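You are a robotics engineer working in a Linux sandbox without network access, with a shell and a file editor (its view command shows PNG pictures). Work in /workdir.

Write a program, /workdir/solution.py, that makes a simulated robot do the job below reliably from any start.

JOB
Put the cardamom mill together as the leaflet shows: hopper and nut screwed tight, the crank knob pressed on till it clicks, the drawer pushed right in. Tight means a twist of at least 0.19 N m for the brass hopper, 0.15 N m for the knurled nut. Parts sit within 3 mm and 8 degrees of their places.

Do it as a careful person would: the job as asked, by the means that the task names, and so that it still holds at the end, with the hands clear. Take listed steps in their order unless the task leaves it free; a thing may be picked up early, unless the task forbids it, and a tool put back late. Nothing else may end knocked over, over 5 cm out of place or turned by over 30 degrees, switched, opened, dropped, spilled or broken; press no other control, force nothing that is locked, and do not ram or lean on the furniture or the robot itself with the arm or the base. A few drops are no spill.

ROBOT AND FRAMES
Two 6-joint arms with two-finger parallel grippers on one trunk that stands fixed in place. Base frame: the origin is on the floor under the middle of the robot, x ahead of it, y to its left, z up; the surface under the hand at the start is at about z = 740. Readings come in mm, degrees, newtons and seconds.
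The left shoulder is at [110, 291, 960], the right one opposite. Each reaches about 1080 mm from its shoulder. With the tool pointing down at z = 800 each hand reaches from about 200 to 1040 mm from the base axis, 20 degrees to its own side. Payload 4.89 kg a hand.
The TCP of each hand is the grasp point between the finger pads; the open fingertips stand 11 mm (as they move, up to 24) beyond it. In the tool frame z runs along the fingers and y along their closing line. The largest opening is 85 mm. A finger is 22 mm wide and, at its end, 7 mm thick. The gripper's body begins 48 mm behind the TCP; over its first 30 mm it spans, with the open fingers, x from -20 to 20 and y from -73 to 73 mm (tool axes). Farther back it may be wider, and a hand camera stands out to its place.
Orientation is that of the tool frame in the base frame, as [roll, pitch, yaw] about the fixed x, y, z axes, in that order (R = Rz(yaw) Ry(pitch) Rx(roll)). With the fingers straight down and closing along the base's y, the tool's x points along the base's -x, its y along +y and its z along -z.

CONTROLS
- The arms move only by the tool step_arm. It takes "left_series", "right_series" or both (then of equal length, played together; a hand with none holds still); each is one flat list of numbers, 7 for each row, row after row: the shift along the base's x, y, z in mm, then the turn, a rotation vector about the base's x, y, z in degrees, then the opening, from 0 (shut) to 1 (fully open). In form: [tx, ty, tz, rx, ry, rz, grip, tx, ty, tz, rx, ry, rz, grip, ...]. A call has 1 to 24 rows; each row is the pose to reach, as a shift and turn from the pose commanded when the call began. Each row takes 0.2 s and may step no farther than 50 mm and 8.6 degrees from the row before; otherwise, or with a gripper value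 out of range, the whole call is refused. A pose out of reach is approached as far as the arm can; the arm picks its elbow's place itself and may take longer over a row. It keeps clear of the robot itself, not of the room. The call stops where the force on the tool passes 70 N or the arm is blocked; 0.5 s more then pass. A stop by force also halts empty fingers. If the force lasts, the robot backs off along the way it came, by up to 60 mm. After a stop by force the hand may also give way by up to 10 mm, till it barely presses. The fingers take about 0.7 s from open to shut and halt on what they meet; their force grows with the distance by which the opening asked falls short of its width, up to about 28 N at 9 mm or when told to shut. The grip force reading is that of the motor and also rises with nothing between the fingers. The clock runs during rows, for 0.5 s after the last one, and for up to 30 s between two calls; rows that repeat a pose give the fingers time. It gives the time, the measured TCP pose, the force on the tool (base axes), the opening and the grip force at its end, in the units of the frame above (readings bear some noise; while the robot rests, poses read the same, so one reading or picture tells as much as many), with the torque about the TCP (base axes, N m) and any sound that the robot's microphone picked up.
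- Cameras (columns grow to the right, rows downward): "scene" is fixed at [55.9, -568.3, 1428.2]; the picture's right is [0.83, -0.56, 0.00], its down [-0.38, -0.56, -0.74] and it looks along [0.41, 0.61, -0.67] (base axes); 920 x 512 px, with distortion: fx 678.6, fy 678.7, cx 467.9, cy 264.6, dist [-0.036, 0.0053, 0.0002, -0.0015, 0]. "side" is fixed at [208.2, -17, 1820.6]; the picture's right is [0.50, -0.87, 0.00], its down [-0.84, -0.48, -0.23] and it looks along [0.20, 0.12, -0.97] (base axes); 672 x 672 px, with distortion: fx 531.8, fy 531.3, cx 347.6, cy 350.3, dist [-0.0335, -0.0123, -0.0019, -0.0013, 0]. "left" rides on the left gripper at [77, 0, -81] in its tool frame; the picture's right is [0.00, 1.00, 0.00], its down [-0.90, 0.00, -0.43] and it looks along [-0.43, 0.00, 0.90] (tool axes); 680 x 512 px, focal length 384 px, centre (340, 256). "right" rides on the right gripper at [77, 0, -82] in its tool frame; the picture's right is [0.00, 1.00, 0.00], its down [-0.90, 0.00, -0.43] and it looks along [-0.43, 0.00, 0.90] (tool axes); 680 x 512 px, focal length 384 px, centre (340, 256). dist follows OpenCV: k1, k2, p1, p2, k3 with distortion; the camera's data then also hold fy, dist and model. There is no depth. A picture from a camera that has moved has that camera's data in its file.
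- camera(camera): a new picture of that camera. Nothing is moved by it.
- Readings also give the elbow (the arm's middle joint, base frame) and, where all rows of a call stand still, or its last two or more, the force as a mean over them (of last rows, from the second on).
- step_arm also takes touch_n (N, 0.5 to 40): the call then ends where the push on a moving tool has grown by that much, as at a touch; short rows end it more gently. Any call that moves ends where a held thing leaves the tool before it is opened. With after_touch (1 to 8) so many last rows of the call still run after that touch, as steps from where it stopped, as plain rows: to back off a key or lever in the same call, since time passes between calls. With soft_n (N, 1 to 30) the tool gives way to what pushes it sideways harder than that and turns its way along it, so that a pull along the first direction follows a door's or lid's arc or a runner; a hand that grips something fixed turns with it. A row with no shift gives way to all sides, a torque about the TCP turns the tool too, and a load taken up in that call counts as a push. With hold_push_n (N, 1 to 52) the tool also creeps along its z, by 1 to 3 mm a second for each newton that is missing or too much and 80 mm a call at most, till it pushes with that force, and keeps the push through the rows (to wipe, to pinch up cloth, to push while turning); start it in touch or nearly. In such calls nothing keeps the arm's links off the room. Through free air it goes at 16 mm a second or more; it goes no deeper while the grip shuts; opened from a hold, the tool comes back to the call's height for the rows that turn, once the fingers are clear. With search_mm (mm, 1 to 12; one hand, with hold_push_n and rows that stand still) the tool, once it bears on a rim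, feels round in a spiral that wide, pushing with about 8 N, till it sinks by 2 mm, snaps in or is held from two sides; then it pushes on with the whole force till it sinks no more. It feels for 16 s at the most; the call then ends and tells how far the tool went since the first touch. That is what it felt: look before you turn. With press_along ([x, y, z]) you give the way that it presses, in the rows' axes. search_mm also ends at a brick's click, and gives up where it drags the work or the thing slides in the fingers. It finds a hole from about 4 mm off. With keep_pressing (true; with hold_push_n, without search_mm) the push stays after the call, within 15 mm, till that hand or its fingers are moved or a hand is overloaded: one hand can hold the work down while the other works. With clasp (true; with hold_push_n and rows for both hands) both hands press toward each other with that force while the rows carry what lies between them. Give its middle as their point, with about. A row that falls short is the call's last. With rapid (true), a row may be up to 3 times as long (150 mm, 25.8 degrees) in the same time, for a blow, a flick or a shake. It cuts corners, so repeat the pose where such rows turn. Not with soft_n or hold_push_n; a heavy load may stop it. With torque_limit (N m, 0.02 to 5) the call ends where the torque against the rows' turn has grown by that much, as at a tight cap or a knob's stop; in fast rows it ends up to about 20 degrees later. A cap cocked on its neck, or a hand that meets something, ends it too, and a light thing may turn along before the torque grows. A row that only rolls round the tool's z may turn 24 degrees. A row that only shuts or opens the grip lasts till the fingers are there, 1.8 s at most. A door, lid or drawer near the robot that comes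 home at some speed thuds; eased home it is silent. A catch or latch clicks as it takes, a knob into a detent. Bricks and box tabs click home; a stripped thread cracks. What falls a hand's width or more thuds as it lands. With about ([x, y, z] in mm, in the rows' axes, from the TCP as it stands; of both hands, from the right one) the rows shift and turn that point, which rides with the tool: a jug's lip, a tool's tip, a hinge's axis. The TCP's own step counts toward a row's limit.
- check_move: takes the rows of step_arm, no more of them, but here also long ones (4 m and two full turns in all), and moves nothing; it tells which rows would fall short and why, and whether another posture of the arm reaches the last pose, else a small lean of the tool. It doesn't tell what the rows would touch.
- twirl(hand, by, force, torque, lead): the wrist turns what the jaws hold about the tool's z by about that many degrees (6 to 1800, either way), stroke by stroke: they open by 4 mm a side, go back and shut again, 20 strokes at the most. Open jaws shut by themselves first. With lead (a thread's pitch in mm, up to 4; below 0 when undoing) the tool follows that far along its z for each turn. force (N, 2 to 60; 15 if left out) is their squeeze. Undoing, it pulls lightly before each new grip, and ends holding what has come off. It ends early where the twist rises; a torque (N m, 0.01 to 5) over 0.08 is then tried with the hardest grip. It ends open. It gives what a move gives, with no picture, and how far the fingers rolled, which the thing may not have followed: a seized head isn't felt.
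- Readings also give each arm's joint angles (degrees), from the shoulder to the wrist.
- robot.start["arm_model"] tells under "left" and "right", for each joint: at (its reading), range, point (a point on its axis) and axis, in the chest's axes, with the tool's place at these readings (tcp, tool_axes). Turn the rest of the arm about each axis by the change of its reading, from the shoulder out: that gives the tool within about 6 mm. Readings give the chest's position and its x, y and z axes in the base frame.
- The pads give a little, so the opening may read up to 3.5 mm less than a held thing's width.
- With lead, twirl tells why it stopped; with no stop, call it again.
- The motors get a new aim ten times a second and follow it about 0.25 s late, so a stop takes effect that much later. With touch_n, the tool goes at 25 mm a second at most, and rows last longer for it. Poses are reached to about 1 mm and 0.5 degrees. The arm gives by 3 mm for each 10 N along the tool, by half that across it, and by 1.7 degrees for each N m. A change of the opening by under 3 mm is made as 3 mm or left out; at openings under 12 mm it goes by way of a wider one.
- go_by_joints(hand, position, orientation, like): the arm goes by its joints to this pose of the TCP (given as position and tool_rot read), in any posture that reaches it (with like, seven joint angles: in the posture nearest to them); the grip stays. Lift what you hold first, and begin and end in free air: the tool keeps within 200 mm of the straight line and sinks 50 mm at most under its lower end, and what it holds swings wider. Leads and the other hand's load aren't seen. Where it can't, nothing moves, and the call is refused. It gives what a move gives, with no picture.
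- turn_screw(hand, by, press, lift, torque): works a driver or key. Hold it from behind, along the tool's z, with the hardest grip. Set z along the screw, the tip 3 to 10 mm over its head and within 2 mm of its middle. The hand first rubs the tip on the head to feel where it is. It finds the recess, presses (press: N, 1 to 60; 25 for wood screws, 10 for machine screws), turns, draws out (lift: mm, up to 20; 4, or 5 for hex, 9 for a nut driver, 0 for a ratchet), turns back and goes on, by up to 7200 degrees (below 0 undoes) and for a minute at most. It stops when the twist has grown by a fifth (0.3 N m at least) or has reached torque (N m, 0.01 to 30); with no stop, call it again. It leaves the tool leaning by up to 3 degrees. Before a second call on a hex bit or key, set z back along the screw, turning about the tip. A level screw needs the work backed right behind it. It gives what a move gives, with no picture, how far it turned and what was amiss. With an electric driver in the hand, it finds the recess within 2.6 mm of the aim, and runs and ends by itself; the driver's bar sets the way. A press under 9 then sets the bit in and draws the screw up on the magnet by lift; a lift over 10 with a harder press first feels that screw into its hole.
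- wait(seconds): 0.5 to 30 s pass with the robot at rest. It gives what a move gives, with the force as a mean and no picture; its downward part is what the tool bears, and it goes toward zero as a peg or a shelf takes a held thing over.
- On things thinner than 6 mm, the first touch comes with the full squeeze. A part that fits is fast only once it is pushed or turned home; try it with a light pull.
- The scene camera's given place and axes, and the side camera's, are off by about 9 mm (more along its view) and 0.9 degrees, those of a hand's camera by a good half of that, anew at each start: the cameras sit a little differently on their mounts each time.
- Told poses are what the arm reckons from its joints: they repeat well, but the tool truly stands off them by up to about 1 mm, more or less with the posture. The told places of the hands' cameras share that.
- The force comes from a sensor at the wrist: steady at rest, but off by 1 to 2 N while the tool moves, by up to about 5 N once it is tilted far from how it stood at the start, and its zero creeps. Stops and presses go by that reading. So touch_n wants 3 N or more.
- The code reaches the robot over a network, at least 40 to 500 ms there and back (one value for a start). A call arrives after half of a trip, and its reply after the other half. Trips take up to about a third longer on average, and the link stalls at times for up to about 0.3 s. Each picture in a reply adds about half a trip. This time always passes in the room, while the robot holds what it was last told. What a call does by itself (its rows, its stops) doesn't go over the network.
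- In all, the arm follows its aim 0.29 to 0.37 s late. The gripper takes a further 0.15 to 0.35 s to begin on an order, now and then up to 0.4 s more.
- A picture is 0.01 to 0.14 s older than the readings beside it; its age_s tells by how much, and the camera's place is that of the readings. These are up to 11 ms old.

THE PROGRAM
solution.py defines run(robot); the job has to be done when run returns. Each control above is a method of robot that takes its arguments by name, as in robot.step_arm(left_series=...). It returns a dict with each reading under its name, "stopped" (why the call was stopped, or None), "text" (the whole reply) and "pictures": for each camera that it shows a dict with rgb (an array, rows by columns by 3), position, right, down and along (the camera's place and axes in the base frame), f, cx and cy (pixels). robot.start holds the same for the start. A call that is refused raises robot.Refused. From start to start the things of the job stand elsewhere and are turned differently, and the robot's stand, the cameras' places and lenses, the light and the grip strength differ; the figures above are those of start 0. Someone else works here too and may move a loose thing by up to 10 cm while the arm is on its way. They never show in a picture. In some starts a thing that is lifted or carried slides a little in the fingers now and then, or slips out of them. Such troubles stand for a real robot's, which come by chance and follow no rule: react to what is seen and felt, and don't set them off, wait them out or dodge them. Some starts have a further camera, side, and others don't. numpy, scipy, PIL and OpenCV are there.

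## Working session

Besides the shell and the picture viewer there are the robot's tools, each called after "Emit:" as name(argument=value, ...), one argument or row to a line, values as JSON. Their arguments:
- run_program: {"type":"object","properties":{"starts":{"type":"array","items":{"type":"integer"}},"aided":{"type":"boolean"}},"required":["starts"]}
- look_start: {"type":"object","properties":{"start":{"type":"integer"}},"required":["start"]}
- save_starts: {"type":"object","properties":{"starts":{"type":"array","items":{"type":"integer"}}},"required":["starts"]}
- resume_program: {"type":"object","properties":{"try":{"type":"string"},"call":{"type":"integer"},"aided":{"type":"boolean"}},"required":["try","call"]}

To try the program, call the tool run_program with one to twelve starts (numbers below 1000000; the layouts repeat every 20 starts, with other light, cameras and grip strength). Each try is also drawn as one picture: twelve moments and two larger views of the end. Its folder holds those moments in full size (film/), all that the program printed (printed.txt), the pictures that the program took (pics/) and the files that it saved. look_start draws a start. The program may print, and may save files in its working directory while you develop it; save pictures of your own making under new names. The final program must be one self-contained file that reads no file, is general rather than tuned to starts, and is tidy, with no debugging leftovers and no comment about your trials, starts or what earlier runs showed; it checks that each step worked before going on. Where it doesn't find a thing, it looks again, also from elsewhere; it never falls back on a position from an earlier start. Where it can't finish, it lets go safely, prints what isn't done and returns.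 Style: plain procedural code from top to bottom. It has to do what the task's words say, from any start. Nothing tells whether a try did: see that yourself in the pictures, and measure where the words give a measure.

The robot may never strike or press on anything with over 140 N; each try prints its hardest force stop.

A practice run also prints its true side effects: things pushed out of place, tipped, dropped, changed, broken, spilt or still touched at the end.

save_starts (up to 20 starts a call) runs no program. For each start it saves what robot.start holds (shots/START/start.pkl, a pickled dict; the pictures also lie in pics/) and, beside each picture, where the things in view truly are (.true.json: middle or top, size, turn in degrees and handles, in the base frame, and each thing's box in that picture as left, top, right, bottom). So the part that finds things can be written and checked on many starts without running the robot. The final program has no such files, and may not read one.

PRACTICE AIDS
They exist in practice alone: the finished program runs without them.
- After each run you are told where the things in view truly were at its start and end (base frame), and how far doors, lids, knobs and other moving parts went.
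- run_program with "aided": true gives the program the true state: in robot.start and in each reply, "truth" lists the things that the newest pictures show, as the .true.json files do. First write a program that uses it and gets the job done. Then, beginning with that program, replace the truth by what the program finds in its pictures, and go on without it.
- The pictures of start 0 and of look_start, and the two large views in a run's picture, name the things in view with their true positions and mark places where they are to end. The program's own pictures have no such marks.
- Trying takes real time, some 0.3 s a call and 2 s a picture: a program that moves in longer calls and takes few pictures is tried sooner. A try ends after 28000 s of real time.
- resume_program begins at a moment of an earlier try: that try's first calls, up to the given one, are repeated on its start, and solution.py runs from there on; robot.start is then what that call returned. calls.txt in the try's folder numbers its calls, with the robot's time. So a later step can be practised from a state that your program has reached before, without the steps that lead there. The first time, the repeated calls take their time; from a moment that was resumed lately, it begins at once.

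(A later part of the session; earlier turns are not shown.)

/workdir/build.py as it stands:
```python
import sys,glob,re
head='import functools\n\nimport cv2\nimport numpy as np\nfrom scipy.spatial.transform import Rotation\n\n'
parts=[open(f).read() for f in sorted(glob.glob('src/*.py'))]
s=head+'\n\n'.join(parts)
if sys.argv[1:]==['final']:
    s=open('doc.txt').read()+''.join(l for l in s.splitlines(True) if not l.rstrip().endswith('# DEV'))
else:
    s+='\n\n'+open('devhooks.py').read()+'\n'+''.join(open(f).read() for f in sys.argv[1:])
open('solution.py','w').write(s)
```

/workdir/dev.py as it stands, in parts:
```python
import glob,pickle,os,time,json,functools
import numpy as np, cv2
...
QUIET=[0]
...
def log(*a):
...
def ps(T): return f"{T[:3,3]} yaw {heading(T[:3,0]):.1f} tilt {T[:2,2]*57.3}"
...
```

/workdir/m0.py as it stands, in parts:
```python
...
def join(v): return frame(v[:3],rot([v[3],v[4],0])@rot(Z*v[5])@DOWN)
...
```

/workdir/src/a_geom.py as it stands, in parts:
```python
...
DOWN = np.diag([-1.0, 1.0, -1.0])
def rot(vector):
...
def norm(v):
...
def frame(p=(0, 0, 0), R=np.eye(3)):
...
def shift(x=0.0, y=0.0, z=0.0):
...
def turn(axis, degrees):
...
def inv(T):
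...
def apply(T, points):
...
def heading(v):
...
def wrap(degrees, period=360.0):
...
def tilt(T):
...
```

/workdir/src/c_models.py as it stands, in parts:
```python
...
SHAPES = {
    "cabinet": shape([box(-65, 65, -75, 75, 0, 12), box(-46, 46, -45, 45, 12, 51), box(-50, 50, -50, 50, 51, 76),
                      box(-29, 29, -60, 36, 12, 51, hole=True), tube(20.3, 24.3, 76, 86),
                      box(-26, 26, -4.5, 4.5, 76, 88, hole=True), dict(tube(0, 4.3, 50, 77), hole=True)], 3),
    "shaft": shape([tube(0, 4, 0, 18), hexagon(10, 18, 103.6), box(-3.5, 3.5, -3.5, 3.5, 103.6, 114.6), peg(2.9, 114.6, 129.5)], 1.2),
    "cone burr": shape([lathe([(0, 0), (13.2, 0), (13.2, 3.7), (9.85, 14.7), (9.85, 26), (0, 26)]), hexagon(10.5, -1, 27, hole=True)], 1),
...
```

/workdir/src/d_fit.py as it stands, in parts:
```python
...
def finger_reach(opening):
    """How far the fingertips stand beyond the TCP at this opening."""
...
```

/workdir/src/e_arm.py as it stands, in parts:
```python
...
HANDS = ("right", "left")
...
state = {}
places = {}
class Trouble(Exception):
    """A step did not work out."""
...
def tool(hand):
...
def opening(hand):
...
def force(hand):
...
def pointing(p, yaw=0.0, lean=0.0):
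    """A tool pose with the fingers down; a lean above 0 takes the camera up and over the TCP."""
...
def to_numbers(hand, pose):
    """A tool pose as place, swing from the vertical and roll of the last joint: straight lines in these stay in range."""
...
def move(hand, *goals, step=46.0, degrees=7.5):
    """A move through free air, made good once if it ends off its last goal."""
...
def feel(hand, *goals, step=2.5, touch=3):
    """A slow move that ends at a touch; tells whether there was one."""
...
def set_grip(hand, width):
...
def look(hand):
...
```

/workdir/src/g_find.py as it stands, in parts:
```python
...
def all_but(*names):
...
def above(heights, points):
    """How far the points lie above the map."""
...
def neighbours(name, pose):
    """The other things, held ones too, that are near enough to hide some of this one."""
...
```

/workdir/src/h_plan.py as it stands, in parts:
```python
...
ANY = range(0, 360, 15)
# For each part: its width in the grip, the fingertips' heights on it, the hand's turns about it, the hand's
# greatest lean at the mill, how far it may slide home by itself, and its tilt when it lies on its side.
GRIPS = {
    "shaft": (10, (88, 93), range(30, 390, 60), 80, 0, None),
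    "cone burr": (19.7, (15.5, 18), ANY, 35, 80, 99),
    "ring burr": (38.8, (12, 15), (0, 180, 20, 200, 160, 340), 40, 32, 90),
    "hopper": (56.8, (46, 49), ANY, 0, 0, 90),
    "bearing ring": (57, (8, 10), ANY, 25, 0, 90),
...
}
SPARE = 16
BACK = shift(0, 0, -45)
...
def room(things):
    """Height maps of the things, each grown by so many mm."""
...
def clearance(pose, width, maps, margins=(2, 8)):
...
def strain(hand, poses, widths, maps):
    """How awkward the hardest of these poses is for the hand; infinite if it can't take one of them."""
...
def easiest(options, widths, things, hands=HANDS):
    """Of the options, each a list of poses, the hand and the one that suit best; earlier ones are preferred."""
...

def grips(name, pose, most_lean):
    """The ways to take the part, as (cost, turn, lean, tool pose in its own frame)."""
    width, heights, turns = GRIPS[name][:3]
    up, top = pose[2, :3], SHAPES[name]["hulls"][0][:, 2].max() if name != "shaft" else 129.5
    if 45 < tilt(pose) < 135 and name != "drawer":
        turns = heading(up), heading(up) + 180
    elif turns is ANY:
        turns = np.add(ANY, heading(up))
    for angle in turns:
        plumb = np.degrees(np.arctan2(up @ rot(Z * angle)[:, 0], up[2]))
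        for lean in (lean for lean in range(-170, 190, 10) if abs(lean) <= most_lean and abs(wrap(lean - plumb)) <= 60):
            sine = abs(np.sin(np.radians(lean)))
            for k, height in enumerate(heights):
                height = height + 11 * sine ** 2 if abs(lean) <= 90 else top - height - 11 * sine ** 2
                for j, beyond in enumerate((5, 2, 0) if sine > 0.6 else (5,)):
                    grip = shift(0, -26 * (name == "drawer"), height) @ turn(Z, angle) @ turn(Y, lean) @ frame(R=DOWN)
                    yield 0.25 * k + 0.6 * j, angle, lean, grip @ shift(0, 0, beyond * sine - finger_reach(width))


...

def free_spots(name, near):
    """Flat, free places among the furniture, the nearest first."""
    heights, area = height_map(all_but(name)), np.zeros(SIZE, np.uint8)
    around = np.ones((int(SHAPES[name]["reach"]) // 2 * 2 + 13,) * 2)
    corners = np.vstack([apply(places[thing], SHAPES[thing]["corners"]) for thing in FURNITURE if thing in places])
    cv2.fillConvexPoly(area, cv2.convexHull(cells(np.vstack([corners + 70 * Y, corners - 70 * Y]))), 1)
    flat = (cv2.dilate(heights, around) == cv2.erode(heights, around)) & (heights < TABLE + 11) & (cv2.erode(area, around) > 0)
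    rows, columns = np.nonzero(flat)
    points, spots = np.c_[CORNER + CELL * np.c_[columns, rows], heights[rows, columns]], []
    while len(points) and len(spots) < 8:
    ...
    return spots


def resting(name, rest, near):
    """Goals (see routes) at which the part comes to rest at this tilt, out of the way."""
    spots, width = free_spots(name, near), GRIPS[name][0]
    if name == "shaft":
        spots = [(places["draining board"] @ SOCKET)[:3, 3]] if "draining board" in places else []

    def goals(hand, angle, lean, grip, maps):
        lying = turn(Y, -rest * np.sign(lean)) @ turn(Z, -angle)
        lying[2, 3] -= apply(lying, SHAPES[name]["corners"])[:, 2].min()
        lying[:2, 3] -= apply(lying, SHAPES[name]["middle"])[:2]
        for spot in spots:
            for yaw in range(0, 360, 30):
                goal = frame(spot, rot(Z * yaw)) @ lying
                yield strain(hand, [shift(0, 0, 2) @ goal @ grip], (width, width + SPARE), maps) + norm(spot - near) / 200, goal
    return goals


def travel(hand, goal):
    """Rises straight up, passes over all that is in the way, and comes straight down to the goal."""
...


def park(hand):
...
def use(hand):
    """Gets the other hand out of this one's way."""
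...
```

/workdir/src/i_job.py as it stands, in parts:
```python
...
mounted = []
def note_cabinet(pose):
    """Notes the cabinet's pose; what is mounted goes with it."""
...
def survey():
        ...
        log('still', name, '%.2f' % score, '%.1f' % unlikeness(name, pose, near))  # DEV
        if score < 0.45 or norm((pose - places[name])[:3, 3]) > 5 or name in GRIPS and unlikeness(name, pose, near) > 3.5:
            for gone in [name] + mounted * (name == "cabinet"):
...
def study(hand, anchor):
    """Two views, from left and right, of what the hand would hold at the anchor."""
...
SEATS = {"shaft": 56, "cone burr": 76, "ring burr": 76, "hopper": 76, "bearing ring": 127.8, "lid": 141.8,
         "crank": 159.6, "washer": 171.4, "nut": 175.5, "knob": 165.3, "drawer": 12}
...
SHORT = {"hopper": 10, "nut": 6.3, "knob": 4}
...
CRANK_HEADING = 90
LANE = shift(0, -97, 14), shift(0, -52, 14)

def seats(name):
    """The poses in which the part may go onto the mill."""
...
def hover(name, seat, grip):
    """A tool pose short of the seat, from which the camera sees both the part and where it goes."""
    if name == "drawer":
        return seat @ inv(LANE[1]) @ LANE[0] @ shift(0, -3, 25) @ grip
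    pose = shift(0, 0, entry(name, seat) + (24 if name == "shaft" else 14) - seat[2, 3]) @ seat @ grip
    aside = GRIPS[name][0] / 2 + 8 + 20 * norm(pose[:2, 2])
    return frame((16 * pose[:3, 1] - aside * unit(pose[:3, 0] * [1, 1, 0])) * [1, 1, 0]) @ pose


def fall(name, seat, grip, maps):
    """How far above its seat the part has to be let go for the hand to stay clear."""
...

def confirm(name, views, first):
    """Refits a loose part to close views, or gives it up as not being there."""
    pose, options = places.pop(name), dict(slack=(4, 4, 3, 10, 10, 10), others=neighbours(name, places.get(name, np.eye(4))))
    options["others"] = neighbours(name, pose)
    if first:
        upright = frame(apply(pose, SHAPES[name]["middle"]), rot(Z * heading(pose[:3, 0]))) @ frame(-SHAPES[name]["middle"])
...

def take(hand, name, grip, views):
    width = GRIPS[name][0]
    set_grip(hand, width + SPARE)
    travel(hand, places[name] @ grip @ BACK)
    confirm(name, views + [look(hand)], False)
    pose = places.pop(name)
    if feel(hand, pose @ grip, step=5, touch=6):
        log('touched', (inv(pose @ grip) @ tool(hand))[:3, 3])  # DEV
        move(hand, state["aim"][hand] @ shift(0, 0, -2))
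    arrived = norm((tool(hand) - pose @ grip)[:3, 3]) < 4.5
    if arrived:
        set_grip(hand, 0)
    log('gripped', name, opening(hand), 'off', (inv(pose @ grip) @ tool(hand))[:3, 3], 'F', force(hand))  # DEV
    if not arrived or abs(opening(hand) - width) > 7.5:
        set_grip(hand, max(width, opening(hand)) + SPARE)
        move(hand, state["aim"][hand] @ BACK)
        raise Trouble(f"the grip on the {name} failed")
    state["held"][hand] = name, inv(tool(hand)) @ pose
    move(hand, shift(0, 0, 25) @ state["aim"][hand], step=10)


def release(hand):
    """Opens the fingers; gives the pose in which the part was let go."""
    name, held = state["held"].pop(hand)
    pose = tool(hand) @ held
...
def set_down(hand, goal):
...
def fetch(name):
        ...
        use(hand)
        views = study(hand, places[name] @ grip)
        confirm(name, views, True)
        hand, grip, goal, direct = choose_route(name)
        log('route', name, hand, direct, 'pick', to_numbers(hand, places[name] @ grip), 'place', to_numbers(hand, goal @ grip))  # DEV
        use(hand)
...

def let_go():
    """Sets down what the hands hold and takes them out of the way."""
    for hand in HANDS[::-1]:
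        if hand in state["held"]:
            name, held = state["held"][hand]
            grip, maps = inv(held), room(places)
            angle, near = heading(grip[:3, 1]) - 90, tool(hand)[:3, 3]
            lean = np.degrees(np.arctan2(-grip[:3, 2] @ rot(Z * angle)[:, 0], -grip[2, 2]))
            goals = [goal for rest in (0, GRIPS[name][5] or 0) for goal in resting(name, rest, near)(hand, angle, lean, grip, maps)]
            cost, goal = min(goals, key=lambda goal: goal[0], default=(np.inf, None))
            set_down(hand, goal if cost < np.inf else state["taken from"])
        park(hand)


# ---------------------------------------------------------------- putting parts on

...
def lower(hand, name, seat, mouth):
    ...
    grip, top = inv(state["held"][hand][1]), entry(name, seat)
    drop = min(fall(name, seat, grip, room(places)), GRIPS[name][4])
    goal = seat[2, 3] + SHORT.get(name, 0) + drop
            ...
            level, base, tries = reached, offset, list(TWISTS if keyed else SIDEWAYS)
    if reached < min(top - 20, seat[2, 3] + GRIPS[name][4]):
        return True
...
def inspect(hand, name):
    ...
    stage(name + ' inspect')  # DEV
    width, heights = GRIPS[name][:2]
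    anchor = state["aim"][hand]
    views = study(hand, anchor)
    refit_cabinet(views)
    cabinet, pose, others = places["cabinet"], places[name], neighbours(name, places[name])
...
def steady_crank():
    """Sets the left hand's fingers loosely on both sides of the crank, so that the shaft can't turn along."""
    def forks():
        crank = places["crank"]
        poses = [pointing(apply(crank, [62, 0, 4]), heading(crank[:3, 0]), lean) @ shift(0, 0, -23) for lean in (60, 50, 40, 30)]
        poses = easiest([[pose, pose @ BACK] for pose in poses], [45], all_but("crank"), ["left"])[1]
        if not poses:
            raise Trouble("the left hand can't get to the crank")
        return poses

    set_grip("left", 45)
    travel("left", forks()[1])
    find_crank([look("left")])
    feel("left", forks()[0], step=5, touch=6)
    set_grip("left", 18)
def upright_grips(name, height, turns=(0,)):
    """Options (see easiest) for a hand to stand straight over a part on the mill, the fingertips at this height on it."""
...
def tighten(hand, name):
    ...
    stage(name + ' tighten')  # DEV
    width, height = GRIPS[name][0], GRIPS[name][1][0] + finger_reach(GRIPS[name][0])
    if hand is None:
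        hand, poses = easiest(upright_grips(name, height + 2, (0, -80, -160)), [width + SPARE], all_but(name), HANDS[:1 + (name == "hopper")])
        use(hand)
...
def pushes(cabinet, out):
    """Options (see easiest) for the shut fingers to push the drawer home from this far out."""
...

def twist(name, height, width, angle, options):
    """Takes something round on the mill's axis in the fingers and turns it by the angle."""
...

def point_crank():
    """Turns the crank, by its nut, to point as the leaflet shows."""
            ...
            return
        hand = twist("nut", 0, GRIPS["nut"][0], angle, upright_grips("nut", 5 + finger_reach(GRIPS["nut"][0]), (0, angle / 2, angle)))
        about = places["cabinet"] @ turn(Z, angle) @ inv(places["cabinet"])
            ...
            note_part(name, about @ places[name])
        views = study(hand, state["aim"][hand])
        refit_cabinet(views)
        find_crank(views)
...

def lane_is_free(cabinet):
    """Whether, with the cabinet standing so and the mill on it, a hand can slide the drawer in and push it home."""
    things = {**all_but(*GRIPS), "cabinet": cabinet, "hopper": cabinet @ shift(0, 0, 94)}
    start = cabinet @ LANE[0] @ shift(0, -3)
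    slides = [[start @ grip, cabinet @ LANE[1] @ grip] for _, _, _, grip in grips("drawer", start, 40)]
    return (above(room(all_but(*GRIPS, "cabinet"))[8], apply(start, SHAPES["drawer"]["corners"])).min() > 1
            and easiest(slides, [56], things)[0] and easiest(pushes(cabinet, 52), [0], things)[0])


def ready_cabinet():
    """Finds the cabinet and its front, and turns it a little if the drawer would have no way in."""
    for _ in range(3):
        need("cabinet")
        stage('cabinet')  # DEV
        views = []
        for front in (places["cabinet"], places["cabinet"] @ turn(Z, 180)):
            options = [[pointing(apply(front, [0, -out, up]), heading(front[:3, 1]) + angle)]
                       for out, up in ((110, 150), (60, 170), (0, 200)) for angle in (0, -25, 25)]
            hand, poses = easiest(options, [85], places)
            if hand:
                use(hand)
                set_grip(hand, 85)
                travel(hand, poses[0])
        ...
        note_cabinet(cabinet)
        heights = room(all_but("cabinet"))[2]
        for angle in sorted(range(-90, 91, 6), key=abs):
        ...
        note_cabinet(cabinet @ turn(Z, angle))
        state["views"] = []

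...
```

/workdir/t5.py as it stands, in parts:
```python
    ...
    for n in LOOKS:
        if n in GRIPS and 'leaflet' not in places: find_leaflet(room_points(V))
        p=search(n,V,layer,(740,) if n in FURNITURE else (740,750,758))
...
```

```bash
cd /workdir && cat > t10.py <<'EOF'
from dev import *
QUIET[0]=1
def load(i):
    P,SHAPES['leaflet'],_,_=pickle.load(open(f'places{i}.pkl','rb'));places.clear();places.update(P);mounted.clear()
for i in (3,4,8):
    load(i);print(ps(places['crank']))
    for n in list(SEATS)[:6]: places[n]=seats(n)[0];mounted.append(n)
    maps=room(all_but('crank'))
    for c,a,l,g in grips('crank',places['crank'],0):
        print(a,l,clearance(places['crank']@g,19.8,maps),[strain(h,[places['crank']@g],[19.8,36],maps) for h in HANDS],fall('crank',seats('crank')[0],g,maps))
load(3);C=places['cabinet'];L=places['leaflet'];print(ps(C),ps(L))
for a in (0,-12,-24):
    c=C@turn(Z,a);things = {**all_but(*GRIPS), "cabinet": c, "hopper": c @ shift(0, 0, 94)};maps=room(things)
    s=c@shift(0,-94,14);print(a,apply(inv(L)@s,SHAPES['drawer']['corners'])[:,1].max(),above(room(all_but(*GRIPS,'cabinet'))[2],apply(s,SHAPES['drawer']['corners'])).min())
    print([(an,l,round(float(clearance(s@g,56,maps))),round(float(clearance(c@LANE[1]@g,56,maps)))) for k,an,l,g in grips('drawer',s,40) if k==0])
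    print([[round(float(clearance(p,0,maps))) for p in o] for o in pushes(c,52)])
EOF
python3 t10.py
```

```text
[ 481.16 -323.87  740.19] yaw 0.8 tilt [-0.11 -1.44]
0 0 -7.49765082043541 [inf, inf] 0.0
0 0 -5.498284112732108 [inf, inf] 0.0
0 0 -2.499234051177268 [inf, inf] 0.0
180 0 -7.49765082043541 [inf, inf] 0.0
180 0 -5.498284112732108 [inf, inf] 0.0
180 0 -2.499234051177268 [inf, inf] 0.0
[ 321.67 -253.23  749.32] yaw -106.5 tilt [0.23 0.05]
0 0 -6.758203298895296 [inf, inf] 0.0
0 0 -4.75821967098716 [inf, inf] 0.0
0 0 -1.7582442291250118 [inf, inf] 0.0
180 0 -6.758203298895296 [inf, inf] 0.0
180 0 -4.75821967098716 [inf, inf] 0.0
180 0 -1.7582442291250118 [inf, inf] 0.0
[ 522.45 -224.17  739.94] yaw 0.1 tilt [-0.15 -1.1 ]
0 0 -7.828825332227666 [inf, inf] 0.0
0 0 -5.829201196012491 [inf, inf] 0.0
0 0 -2.8297649916896717 [inf, inf] 0.0
180 0 -7.828825332227666 [inf, inf] 0.0
180 0 -5.829201196012491 [inf, inf] 0.0
180 0 -2.8297649916896717 [inf, inf] 0.0
[677.03 -21.32 740.  ] yaw 67.0 tilt [0. 0.] [847.46  51.09 740.  ] yaw -102.4 tilt [0. 0.]
0 -0.1694605900096775 9.209140841020599
[(90, -40, -156, -86), (90, -30, -131, -61), (90, -20, -100, -30), (90, -10, -61, 9), (90, 0, -23, 14), (90, 10, 22, -40), (90, 20, -11, -73), (90, 30, -54, -80), (90, 40, -77, -88), (270, -40, -122, -115), (270, -30, -102, -97), (270, -20, -82, -82), (270, -10, -63, -63), (270, 0, -45, -45), (270, 10, 24, -36), (270, 20, 1, -26), (270, 30, -32, -9), (270, 40, -76, -6)]
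[[-77, 13], [23, -32], [-116, -16], [-15, -22], [-29, -28], [-41, -41], [-148, -50], [-52, -6]]
-12 -7.70572772693194 14.0
[(90, -40, -136, -76), (90, -30, -112, -42), (90, -20, -80, -10), (90, -10, -41, 14), (90, 0, -3, 14), (90, 10, 24, -40), (90, 20, -11, -73), (90, 30, -54, -80), (90, 40, -77, -88), (270, -40, -122, -115), (270, -30, -102, -97), (270, -20, -82, -82), (270, -10, -63, -63), (270, 0, -45, -45), (270, 10, 24, -36), (270, 20, 1, -22), (270, 30, -26, 16), (270, 40, -66, -6)]
[[-57, 13], [19, -32], [-96, -6], [-7, -22], [-19, -28], [-41, -41], [-128, -39], [-42, -6]]
-24 -21.50450286031206 4.0
[(90, -40, -80, -46), (90, -30, -70, -12), (90, -20, -40, 14), (90, -10, -11, 14), (90, 0, 16, 14), (90, 10, 17, -40), (90, 20, -11, -73), (90, 30, -54, -80), (90, 40, -77, -88), (270, -40, -122, -115), (270, -30, -102, -97), (270, -20, -82, -82), (270, -10, -63, -63), (270, 0, -45, -45), (270, 10, 14, -36), (270, 20, 12, -22), (270, 30, -9, -9), (270, 40, -37, 15)]
[[-17, 13], [23, -32], [-33, 12], [2, -22], [11, -28], [-41, -41], [-52, -9], [-19, -6]]
```

```bash
cd /workdir && python3 - <<'EOF'
s=open('src/h_plan.py').read()
a=s.index('# For each part: its width'); b=s.index('SPARE = 16')
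s=s[:a]+'''# The ways to hold each part, the best first: its width there, the place (x, y), the fingertips' heights and the hand's turns.
HOLDS = {
    "shaft": [(10, (0, 0), (88, 93), range(30, 390, 60))],
    "cone burr": [(19.7, (0, 0), (15.5, 18), ANY)],
    "ring burr": [(38.8, (0, 0), (12, 15), (0, 180, 20, 200, 160, 340)), (47.6, (0, 0), (12, 15), (90, 270))],
    "hopper": [(56.8, (0, 0), (46, 49), ANY)],
    "bearing ring": [(57, (0, 0), (8, 10), ANY)],
    "lid": [(56.8, (0, 0), (2, 4, 6), ANY)],
    "crank": [(19.8, (0, 0), (2, 4, 7), (0, 180)), (19.8, (0, 0), (7,), (90, 270)), (13.4, (30, 0), (1.5,), (0, 180)),
              (7, (70, 0), (11, 14), ANY)],
    "washer": [(21.8, (0, 0), (-1, 1), ANY)],
    "nut": [(25.6, (0, 0), (4, 7), ANY)],
    "knob": [(28, (0, 0), (18, 21), ANY)],
    "drawer": [(56, (0, -26), (12, 18), (90, 270)), (56, (0, 10), (12, 18), (90, 270))],
}
# The hand's greatest lean at the mill; how far a part may slide home by itself; its tilt when it lies on its side.
MOST_LEAN = {"shaft": 80, "cone burr": 30, "ring burr": 40, "hopper": 0, "nut": 0, "washer": 10, "knob": 60, "drawer": 40}
MOST_FALL = {"cone burr": 80, "ring burr": 32, "lid": 10, "washer": 6}
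LYING = {"cone burr": 99, "knob": 83, "ring burr": 90, "hopper": 90, "bearing ring": 90, "nut": 90, "crank": 90}
'''+s[b:]
a=s.index('def grips('); b=s.index('def free_spots')
s=s[:a]+'''def grips(name, pose, most_lean, holds=None):
    """The ways to take the part, each with its cost, width, turn, lean and the tool's pose in the part's frame."""
    up, top = pose[2, :3], SHAPES[name]["hulls"][0][:, 2].max()
    for i, (width, (x, y), heights, turns) in enumerate(HOLDS[name][:holds]):
        if 45 < tilt(pose) < 135 and name in (*ROUND, "shaft"):
            turns = heading(up), heading(up) + 180
        elif turns is ANY:
            turns = np.add(ANY, heading(up))
        for angle, lean in itertools.product(turns, range(-170, 190, 10)):
            plumb = np.degrees(np.arctan2(up @ rot(Z * angle)[:, 0], up[2]))
            if abs(lean) > most_lean or abs(wrap(lean - plumb)) > 60:
                continue
            sine = abs(np.sin(np.radians(lean)))
            for (j, height), (k, beyond) in itertools.product(enumerate(heights), enumerate((5, 2, 0) if sine > 0.6 else (5,))):
                height = height + 11 * sine ** 2
                height = top - height if abs(lean) > 90 and name != "shaft" else height
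                place = shift(x, y, height) @ turn(Z, angle) @ turn(Y, lean) @ frame(R=DOWN) @ shift(0, 0, beyond * sine - finger_reach(width))
                yield dict(cost=i + 0.25 * j + 0.6 * k, width=width, angle=angle, lean=lean, pose=place)


def routes(name, pose, ways, goals, hands=HANDS):
    """How to bring the part to a goal in one of these grips, the easiest first, as (cost, hand, grip, goal).
    goals(hand, grip, maps) gives the goals with their costs."""
    maps, picks, found = room(all_but(name)), [], []
    for grip, hand in itertools.product(ways, hands):
        at, width = pose @ grip["pose"], grip["width"]
        picks.append((grip["cost"] + strain(hand, [at, at @ BACK], (width, width + SPARE), maps), hand, grip))
    for cost, hand, grip in sorted(picks, key=lambda pick: pick[0]):
        if cost == np.inf or (found and cost > found[0][0]) or len(found) > 600:
            break
        found += [(cost + more, hand, grip, goal) for more, goal in goals(hand, grip, maps) if more < np.inf]
        found.sort(key=lambda route: route[0])
    return found


'''+s[b:]
a=s.index('def resting('); b=s.index('def travel')
s=s[:a]+'''def resting(name, rest, near):
    """Goals (see routes) at which the part comes to rest at this tilt, out of the way."""
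    spots = free_spots(name, near)
    if name == "shaft":
        spots = [(places["draining board"] @ SOCKET)[:3, 3]] if "draining board" in places else []

    def goals(hand, grip, maps):
        lying = turn(Y, -rest * np.sign(grip["lean"])) @ turn(Z, -grip["angle"])
        lying[2, 3] -= apply(lying, SHAPES[name]["corners"])[:, 2].min()
        lying[:2, 3] -= apply(lying, SHAPES[name]["middle"])[:2]
        for spot, yaw in itertools.product(spots, range(0, 360, 30)):
            goal, width = frame(spot, rot(Z * yaw)) @ lying, grip["width"]
            yield strain(hand, [shift(0, 0, 2) @ goal @ grip["pose"]], (width, width + SPARE), maps) + norm(spot - near) / 200, goal
    return goals


'''+s[b:]
open('src/h_plan.py','w').write(s)

s=open('src/i_job.py').read()
s=s.replace('name in GRIPS','name in HOLDS').replace('all_but(*GRIPS','all_but(*HOLDS')
s=s.replace('LANE = shift(0, -97, 14)','LANE = shift(0, -94, 14)').replace('@ LANE[0] @ shift(0, -3, 25) @ grip','@ LANE[0] @ shift(0, -4, 25) @ grip')
s=s.replace('aside = GRIPS[name][0] / 2','aside = HOLDS[name][0][0] / 2')
a=s.index('def fall('); b=s.index('def confirm(')
s=s[:a]+'''def fall(name, pose, width, maps):
    """How far above its seat the part has to be let go for the hand, which would end at this pose, to stay clear."""
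    return max(0.0, 0.5 - clearance(shift(0, 0, SHORT.get(name, 0) / 2) @ pose, width, maps))


def routes_to_mill(name, pose):
    options = seats(name)

    def goals(hand, grip, maps):
        for seat in options:
            drop = fall(name, seat @ grip["pose"], grip["width"], maps)
            if drop <= MOST_FALL.get(name, 0):
                poses = [shift(0, 0, drop + SHORT.get(name, 0) / 2) @ seat @ grip["pose"], hover(name, seat, grip["pose"])]
                roll = to_numbers(hand, poses[0])[5] if name in ("hopper", "nut") else 80
                yield strain(hand, poses, [grip["width"]], maps) + drop / 12 + ((roll - 80) / 60) ** 2, seat
    return routes(name, pose, grips(name, pose, MOST_LEAN.get(name, 20), 2), goals, ["right"] if name == "nut" else HANDS)


def choose_route(name):
    """Hand, grip and goal for the part, and whether that goal is on the mill or only a better place to take it from."""
    pose, tried = places[name], []
    for _, hand, grip, goal in routes_to_mill(name, pose)[:1]:
        return hand, grip, goal, True
    for _, hand, grip, goal in routes(name, pose, grips(name, pose, 70), resting(name, 0, pose[:3, 3])):
        if len(tried) < 10 and all(abs(goal - other).max() > (60 if name in ROUND else 0.8) for other in tried):
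            tried.append(goal)
            if routes_to_mill(name, goal):
                return hand, grip, goal, False
    if name in LYING and tilt(pose) > 45:
        for _, hand, grip, goal in routes(name, pose, grips(name, pose, 180), resting(name, LYING[name], pose[:3, 3] + 80 * X))[:1]:
            return hand, grip, goal, False
    del places[name]
    raise Trouble(f"there is no way to take the {name}")


'''+s[b:]
s=s.replace('''    pose, options = places.pop(name), dict(slack=(4, 4, 3, 10, 10, 10), others=neighbours(name, places.get(name, np.eye(4))))
    options["others"] = neighbours(name, pose)
''','''    pose = places.pop(name)
    options = dict(slack=(4, 4, 3, 10, 10, 10), others=neighbours(name, pose))
''')
a=s.index('def take('); b=s.index('def release(')
s=s[:a]+'''def take(hand, name, grip, views):
    width = grip["width"]
    set_grip(hand, width + SPARE)
    travel(hand, places[name] @ grip["pose"] @ BACK)
    confirm(name, views + [look(hand)], False)
    pose = places.pop(name)
    goal = pose @ grip["pose"]
    if feel(hand, goal, step=5, touch=6):
        log('touched', (inv(goal) @ tool(hand))[:3, 3])  # DEV
        move(hand, state["aim"][hand] @ shift(0, 0, -2))
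    arrived = norm((tool(hand) - goal)[:3, 3]) < 4.5
    if arrived:
        set_grip(hand, 0)
    log('gripped', name, opening(hand), 'off', (inv(goal) @ tool(hand))[:3, 3], 'F', force(hand))  # DEV
    if not arrived or abs(opening(hand) - width) > min(7.5, width / 2):
        set_grip(hand, max(width, opening(hand)) + SPARE)
        move(hand, state["aim"][hand] @ BACK)
        raise Trouble(f"the grip on the {name} failed")
    state["held"][hand] = name, inv(tool(hand)) @ pose
    state["taken"] = grip, pose
    move(hand, shift(0, 0, 25) @ state["aim"][hand], step=10)


'''+s[b:]
s=s.replace('study(hand, places[name] @ grip)','study(hand, places[name] @ grip["pose"])').replace("to_numbers(hand, places[name] @ grip), 'place', to_numbers(hand, goal @ grip))","to_numbers(hand, places[name] @ grip['pose']), 'place', to_numbers(hand, goal @ grip['pose']), grip['cost'])")
a=s.index('def let_go('); b=s.index('# ---------------------------------------------------------------- putting')
s=s[:a]+'''def let_go():
    """Sets down what a hand holds, on a free spot or else where it came from, and takes the hands out of the way."""
    for hand in HANDS[::-1]:
        if hand in state["held"]:
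            name, (grip, origin) = state["held"][hand][0], state["taken"]
            goals = [goal for rest in (0, LYING.get(name, 0)) for goal in resting(name, rest, origin[:3, 3])(hand, grip, room(places))]
            cost, goal = min(goals, key=lambda goal: goal[0], default=(np.inf, None))
            set_down(hand, goal if cost < np.inf else origin)
        park(hand)


'''+s[b:]
s=s.replace('drop = min(fall(name, seat, grip, room(places)), GRIPS[name][4])','drop = min(fall(name, seat @ grip, state["taken"][0]["width"], room(places)), MOST_FALL.get(name, 0))')
s=s.replace('seat[2, 3] + GRIPS[name][4])','seat[2, 3] + MOST_FALL.get(name, 0))')
s=s.replace('''    width, heights = GRIPS[name][:2]
    anchor = state["aim"][hand]
    views = study(hand, anchor)
''','''    views = study(hand, state["aim"][hand])
''')
s=s.replace('''        poses = [pointing(apply(crank, [62, 0, 4]), heading(crank[:3, 0]), lean) @ shift(0, 0, -23) for lean in (60, 50, 40, 30)]
        poses = easiest([[pose, pose @ BACK] for pose in poses], [45], all_but("crank"), ["left"])[1]
        if not poses:
            raise Trouble("the left hand can't get to the crank")
        return poses
''','''        for lean in (60, 52, 45):
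            pose = pointing(apply(crank, [62, 0, 4]), heading(crank[:3, 0]), lean) @ shift(0, 0, -23)
            if easiest([[pose, pose @ BACK]], [45], all_but("crank"), ["left"])[0]:
                return pose
        raise Trouble("the left hand can't get to the crank")
''').replace('def forks():','def fork():').replace('travel("left", forks()[1])','travel("left", fork() @ BACK)').replace('feel("left", forks()[0],','feel("left", fork(),')
s=s.replace('width, height = GRIPS[name][0], GRIPS[name][1][0] + finger_reach(GRIPS[name][0])','width, _, heights, _ = HOLDS[name][0]').replace('upright_grips(name, height + 2, (0, -80, -160))','upright_grips(name, heights[0] + 2 + finger_reach(width), (0, -80, -160))')
a=s.index('def twist('); b=s.index('def point_crank')
s=s[:a]+'''def guide(options, width, things):
    """Grips at the first pose of the easiest option, goes through its other poses and lets go. Gives the hand."""
    hand, poses = easiest(options, [width, width + SPARE], things)
    use(hand)
    set_grip(hand, width + SPARE)
    travel(hand, shift(0, 0, 30) @ poses[0])
    feel(hand, poses[0], step=5, touch=6)
    set_grip(hand, 0)
    move(hand, *poses[1:], step=8, degrees=5)
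    set_grip(hand, width + SPARE)
    return hand


'''+s[b:]
s=s.replace('''hand = twist("nut", 0, GRIPS["nut"][0], angle, upright_grips("nut", 5 + finger_reach(GRIPS["nut"][0]), (0, angle / 2, angle)))''','''hand = guide(upright_grips("nut", 5 + finger_reach(25.6), (0, angle / 2, angle)), 25.6, all_but("nut"))''')
a=s.index('def lane_is_free'); b=s.index('def ready_cabinet')
s=s[:a]+'''def lane_is_free(cabinet):
    """Whether, with the cabinet standing so and the mill on it, a hand can slide the drawer in and push it home."""
    things, start = {**all_but(*HOLDS), "cabinet": cabinet, "hopper": cabinet @ shift(0, 0, 94)}, cabinet @ LANE[0]
    slides = [[start @ grip["pose"], cabinet @ LANE[1] @ grip["pose"]] for grip in grips("drawer", start, 40, 1)]
    return (above(room(all_but(*HOLDS, "cabinet"))[2], apply(start, SHAPES["drawer"]["corners"])).min() > 1
            and easiest(slides, [56], things)[0] and easiest(pushes(cabinet, 52), [0], things)[0])


def place_for_cabinet():
    """The least change of the cabinet's pose that leaves the drawer a way in; None if it needs none, or none helps."""
    cabinet, heights = places["cabinet"], room(all_but("cabinet"))[8]
    if lane_is_free(cabinet):
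        return None
    for back, angle in sorted(itertools.product((0, 20, 40), range(-96, 97, 12)), key=lambda change: change[0] + change[1] ** 2 / 12)[1:]:
        steps = [cabinet @ shift(0, back * part) @ turn(Z, angle * part) for part in (0.3, 0.65, 1)]
        if min(above(heights, apply(step, SHAPES["cabinet"]["corners"])).min() for step in steps) > -3:
            if lane_is_free(steps[-1]) and lane_is_free(steps[-1] @ shift(0, -4)):
                return steps[-1]
    return None


'''+s[b:]
a=s.index('        heights = room(all_but("cabinet"))[2]'); b=s.index('        state["views"] = []')
s=s[:a]+'''        goal = place_for_cabinet()
        if goal is None:
            return
        log('shift cabinet by', ps(inv(cabinet) @ goal))  # DEV
        collar = [pointing(Z * (78 + finger_reach(48.6)), yaw) for yaw in (0, 180, 30, 210, -30, 150)]
        guide([[cabinet @ grip, shift(0, 0, 4) @ cabinet @ grip, shift(0, 0, 4) @ goal @ grip, goal @ grip] for grip in collar],
              48.6, all_but("cabinet"))
        note_cabinet(goal)
'''+s[b:]
s=s.replace('"""Finds the cabinet and its front, and turns it a little if the drawer would have no way in."""','"""Finds the cabinet and its front, and shifts it a little if the drawer would have no way in."""')
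open('src/i_job.py','w').write(s)
s=open('build.py').read().replace("import functools\\n","import functools\\nimport itertools\\n");open('build.py','w').write(s)
s=open('dev.py').read().replace("json,functools","json,functools,itertools");open('dev.py','w').write(s)
EOF
grep -n GRIPS src/*.py; cat > t9.py <<'EOF'
from dev import *
import sys
QUIET[0]=1
for i in map(int,sys.argv[1:]):
    t0=time.time();P,SHAPES['leaflet'],_,_=pickle.load(open(f'places{i}.pkl','rb'));places.clear();places.update(P);mounted.clear()
    C=places['cabinet'];G=place_for_cabinet();out=f'{i}: '
    if G is not None: out+='SHIFT '+ps(inv(C)@G)[:30];C=places['cabinet']=G
    for n in SEATS:
        try:
            for k in range(3):
                hand,g,goal,direct=choose_route(n);state['hand']=hand;grip=g['pose']
                a,b=to_numbers(hand,places[n]@grip),to_numbers(hand,goal@grip)
                out+=f" | {n[:4]} {hand[0]}{'' if direct else ' STAGE'} {norm(a[3:5]):.0f}/{norm(b[3:5]):.0f}"+(f" c{g['cost']}" if g['cost']>.3 else '')
                if direct:
                    d=fall(n,goal@grip,g['width'],room(all_but(n)))
                    if d>3: out+=f' f{d:.0f}'
                places[n]=goal
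                if direct: break
        except Trouble as e: out+=f' | {e}';places[n]=seats(n)[0]
        mounted.append(n)
        if n=='knob':
            A=C@turn(Z,heading(C[:3,0])-heading(places['crank'][:3,0]))@inv(C)
            crank=places['crank'];poses=[pointing(apply(crank, [62, 0, 4]), heading(crank[:3, 0]), lean) @ shift(0, 0, -23) for lean in (60, 52,45)]
            out+=' fork '+''.join('+' if easiest([[pose, pose @ BACK]], [45], all_but("crank","knob"), ["left"])[0] else '-' for pose in poses)
            for m in('crank','knob'): places[m]=A@places[m]
    h,p=easiest(pushes(C,52),[0],all_but('drawer'));out+=f" push {h} {norm(to_numbers(h,p[0])[3:5]) if h else -1:.0f}"
    print(out,'%.0fs'%(time.time()-t0),flush=True)
EOF
sed -i 's/n in GRIPS/n in HOLDS/' t5.py
export OMP_NUM_THREADS=1 OPENBLAS_NUM_THREADS=1; python3 t9.py 0 1 2 3 4 5 6 7 8 9 > o1.txt 2>&1 & python3 t9.py 10 11 12 13 14 15 16 17 18 19 > o2.txt 2>&1; wait; cat o1.txt o2.txt | sed -E 's/\| [a-z]+ [lr] [0-9]\/0 //g'
```

```text
0:  f26 f31 | lid l 10/10 | cran l 8/10 fork +++ | draw r 10/10 push right 10 7s
1:  f26 f31 | cran r 5/10 | knob r 44/40 fork +++ | draw r 10/10 push left 10 5s
2:  | cone r STAGE 48/50 c0.6 f26 f31 | hopp l 15/0 fork +++ | draw r 10/10 push right 10 9s
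3: SHIFT [-0. 40.  0.] yaw -12.0 tilt [ f26 f31 | cran r 21/20 c1.0 | knob r 55/60 fork +++ | draw l STAGE 0/0 push right 10 6s
4:  f26 | ring l 9/30 f3 | cran r 10/10 c1.0 | knob r 52/60 fork +++ | draw l 10/10 push left 10 5s
5:  f26 f31 | cran r 2/10 | knob r 23/60 fork +++ | draw r 10/10 push right 10 5s
6:  f26 f31 | hopp l 10/0 | lid l 17/0 fork +++ | draw r 10/10 push right 10 7s
7:  f26 f31 | knob r 44/40 fork +++ | draw l 10/10 push left 10 5s
8: SHIFT [-0. 20.  0.] yaw -12.0 tilt [ f26 f31 c1.0 | knob r 23/60 fork +++ | draw r 3/10 push right 10 6s
9:  f26 c1.25 f29 | knob r 23/60 c0.6 fork +++ | draw r 10/10 push right 10 5s
10:  | cone r 3/30 f31 | cran r 20/20 c1.0 | knob r 46/40 fork +++ | draw r 10/10 push right 10 5s
11:  f26 f31 c0.5 fork +++ | draw r 10/10 push right 10 7s
12:  f26 f31 | lid l 12/0 | cran r 10/10 c1.0 | knob r 43/40 fork +++ | draw l 10/10 push left 10 6s
13:  f26 | ring l 19/30 f3 | hopp l 16/0 | knob r 35/50 fork +++ | draw l 10/10 push left 10 5s
14:  | cone r STAGE 39/60 c0.6 f26 | ring l 17/30 f3 c1.0 fork +++ push right 10 8s
15:  f26 f31 | lid l 8/10 fork +++ push left 10 7s
16:  f26 f31 | hopp l 19/0 c1.0 | knob r 24/60 c0.6 fork +++ | draw r 10/10 push right 10 5s
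17:  f26 | ring r 9/30 c1.0 f3 | hopp l 10/0 | lid l 12/0 c1.0 | knob l 34/50 fork +++ | draw l 10/10 push left 10 5s
18:  | cone r STAGE 37/60 c0.6 | cone r 30/30 | ring r 16/30 f3 | lid l 18/0 | knob r STAGE 11/70 fork +++ | draw r 10/10 push right 10 11s
19:  | shaf r 10/10 | cone r 10/10 f26 | ring l 30/30 | bear l 21/0 | knob r 34/50 fork +++ | draw r 10/10 push right 10 6s
```

```bash
cd /workdir
python3 build.py && python3 -c "import solution"
```

```text
(no output)
```

Emit:
run_program(
  starts=[0],
)

```text
start 0: the program ran to its end; ended at 962 s after 368 calls; force stops 0; side effects: none; picture: runs/026_start0/film.png
truly, at the start (base frame, mm): mill cabinet middle [482.0, 92.0, 783.0], turned -84.0 degrees; mill shaft middle [515.0, -83.0, 815.0], turned -90.0 degrees; cone burr middle [578.0, -221.0, 753.0], turned -50.0 degrees; ring burr middle [544.0, 286.0, 761.0], turned -132.0 degrees; bearing ring middle [438.0, 275.0, 757.0], turned -95.0 degrees; hopper lid middle [304.0, 429.0, 755.0], turned -54.0 degrees; crank arm middle [368.0, -220.0, 760.0], turned 47.0 degrees; thick washer middle [365.0, -83.0, 760.0], turned -90.0 degrees; mill drawer middle [268.0, 311.0, 767.0], turned 116.0 degrees; brass hopper middle [508.0, 477.0, 769.0], turned -60.0 degrees; knurled nut middle [429.0, -100.0, 757.0], turned 13.0 degrees; crank knob middle [440.0, -167.0, 767.0], turned 90.0 degrees; leaflet middle [721.0, 98.0, 873.0], turned -83.0 degrees; draining board middle [405.0, -125.0, 753.0], turned -90.0 degrees; bamboo board middle [405.0, 335.0, 745.0], turned -90.0 degrees
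truly, at the end (base frame, mm): mill cabinet middle [482.0, 93.0, 783.0], turned -85.0 degrees; mill shaft middle [482.0, 92.0, 861.0], turned 88.0 degrees; cone burr middle [482.0, 93.0, 829.0], turned 157.0 degrees; ring burr middle [483.0, 93.0, 827.0], turned 94.0 degrees; bearing ring middle [482.0, 93.0, 875.0], turned -86.0 degrees; hopper lid middle [482.0, 93.0, 887.0], turned 21.0 degrees; crank arm middle [485.0, 58.0, 912.0], turned -85.0 degrees; thick washer middle [482.0, 92.0, 914.0], turned 60.0 degrees; mill drawer middle [268.0, 311.0, 767.0], turned 116.0 degrees; brass hopper middle [482.0, 93.0, 845.0], turned -30.0 degrees; knurled nut middle [482.0, 92.0, 923.0], turned -87.0 degrees; crank knob middle [489.0, 22.0, 923.0], turned 51.0 degrees; bamboo board middle [405.0, 335.0, 745.0], turned -90.0 degrees
crank: the left arm can't get there
drawer: the right arm can't get there
drawer: the right arm can't get there
drawer: the right arm can't get there
drawer: the right arm can't get there
drawer: the right arm can't get there
Not done: drawer
```

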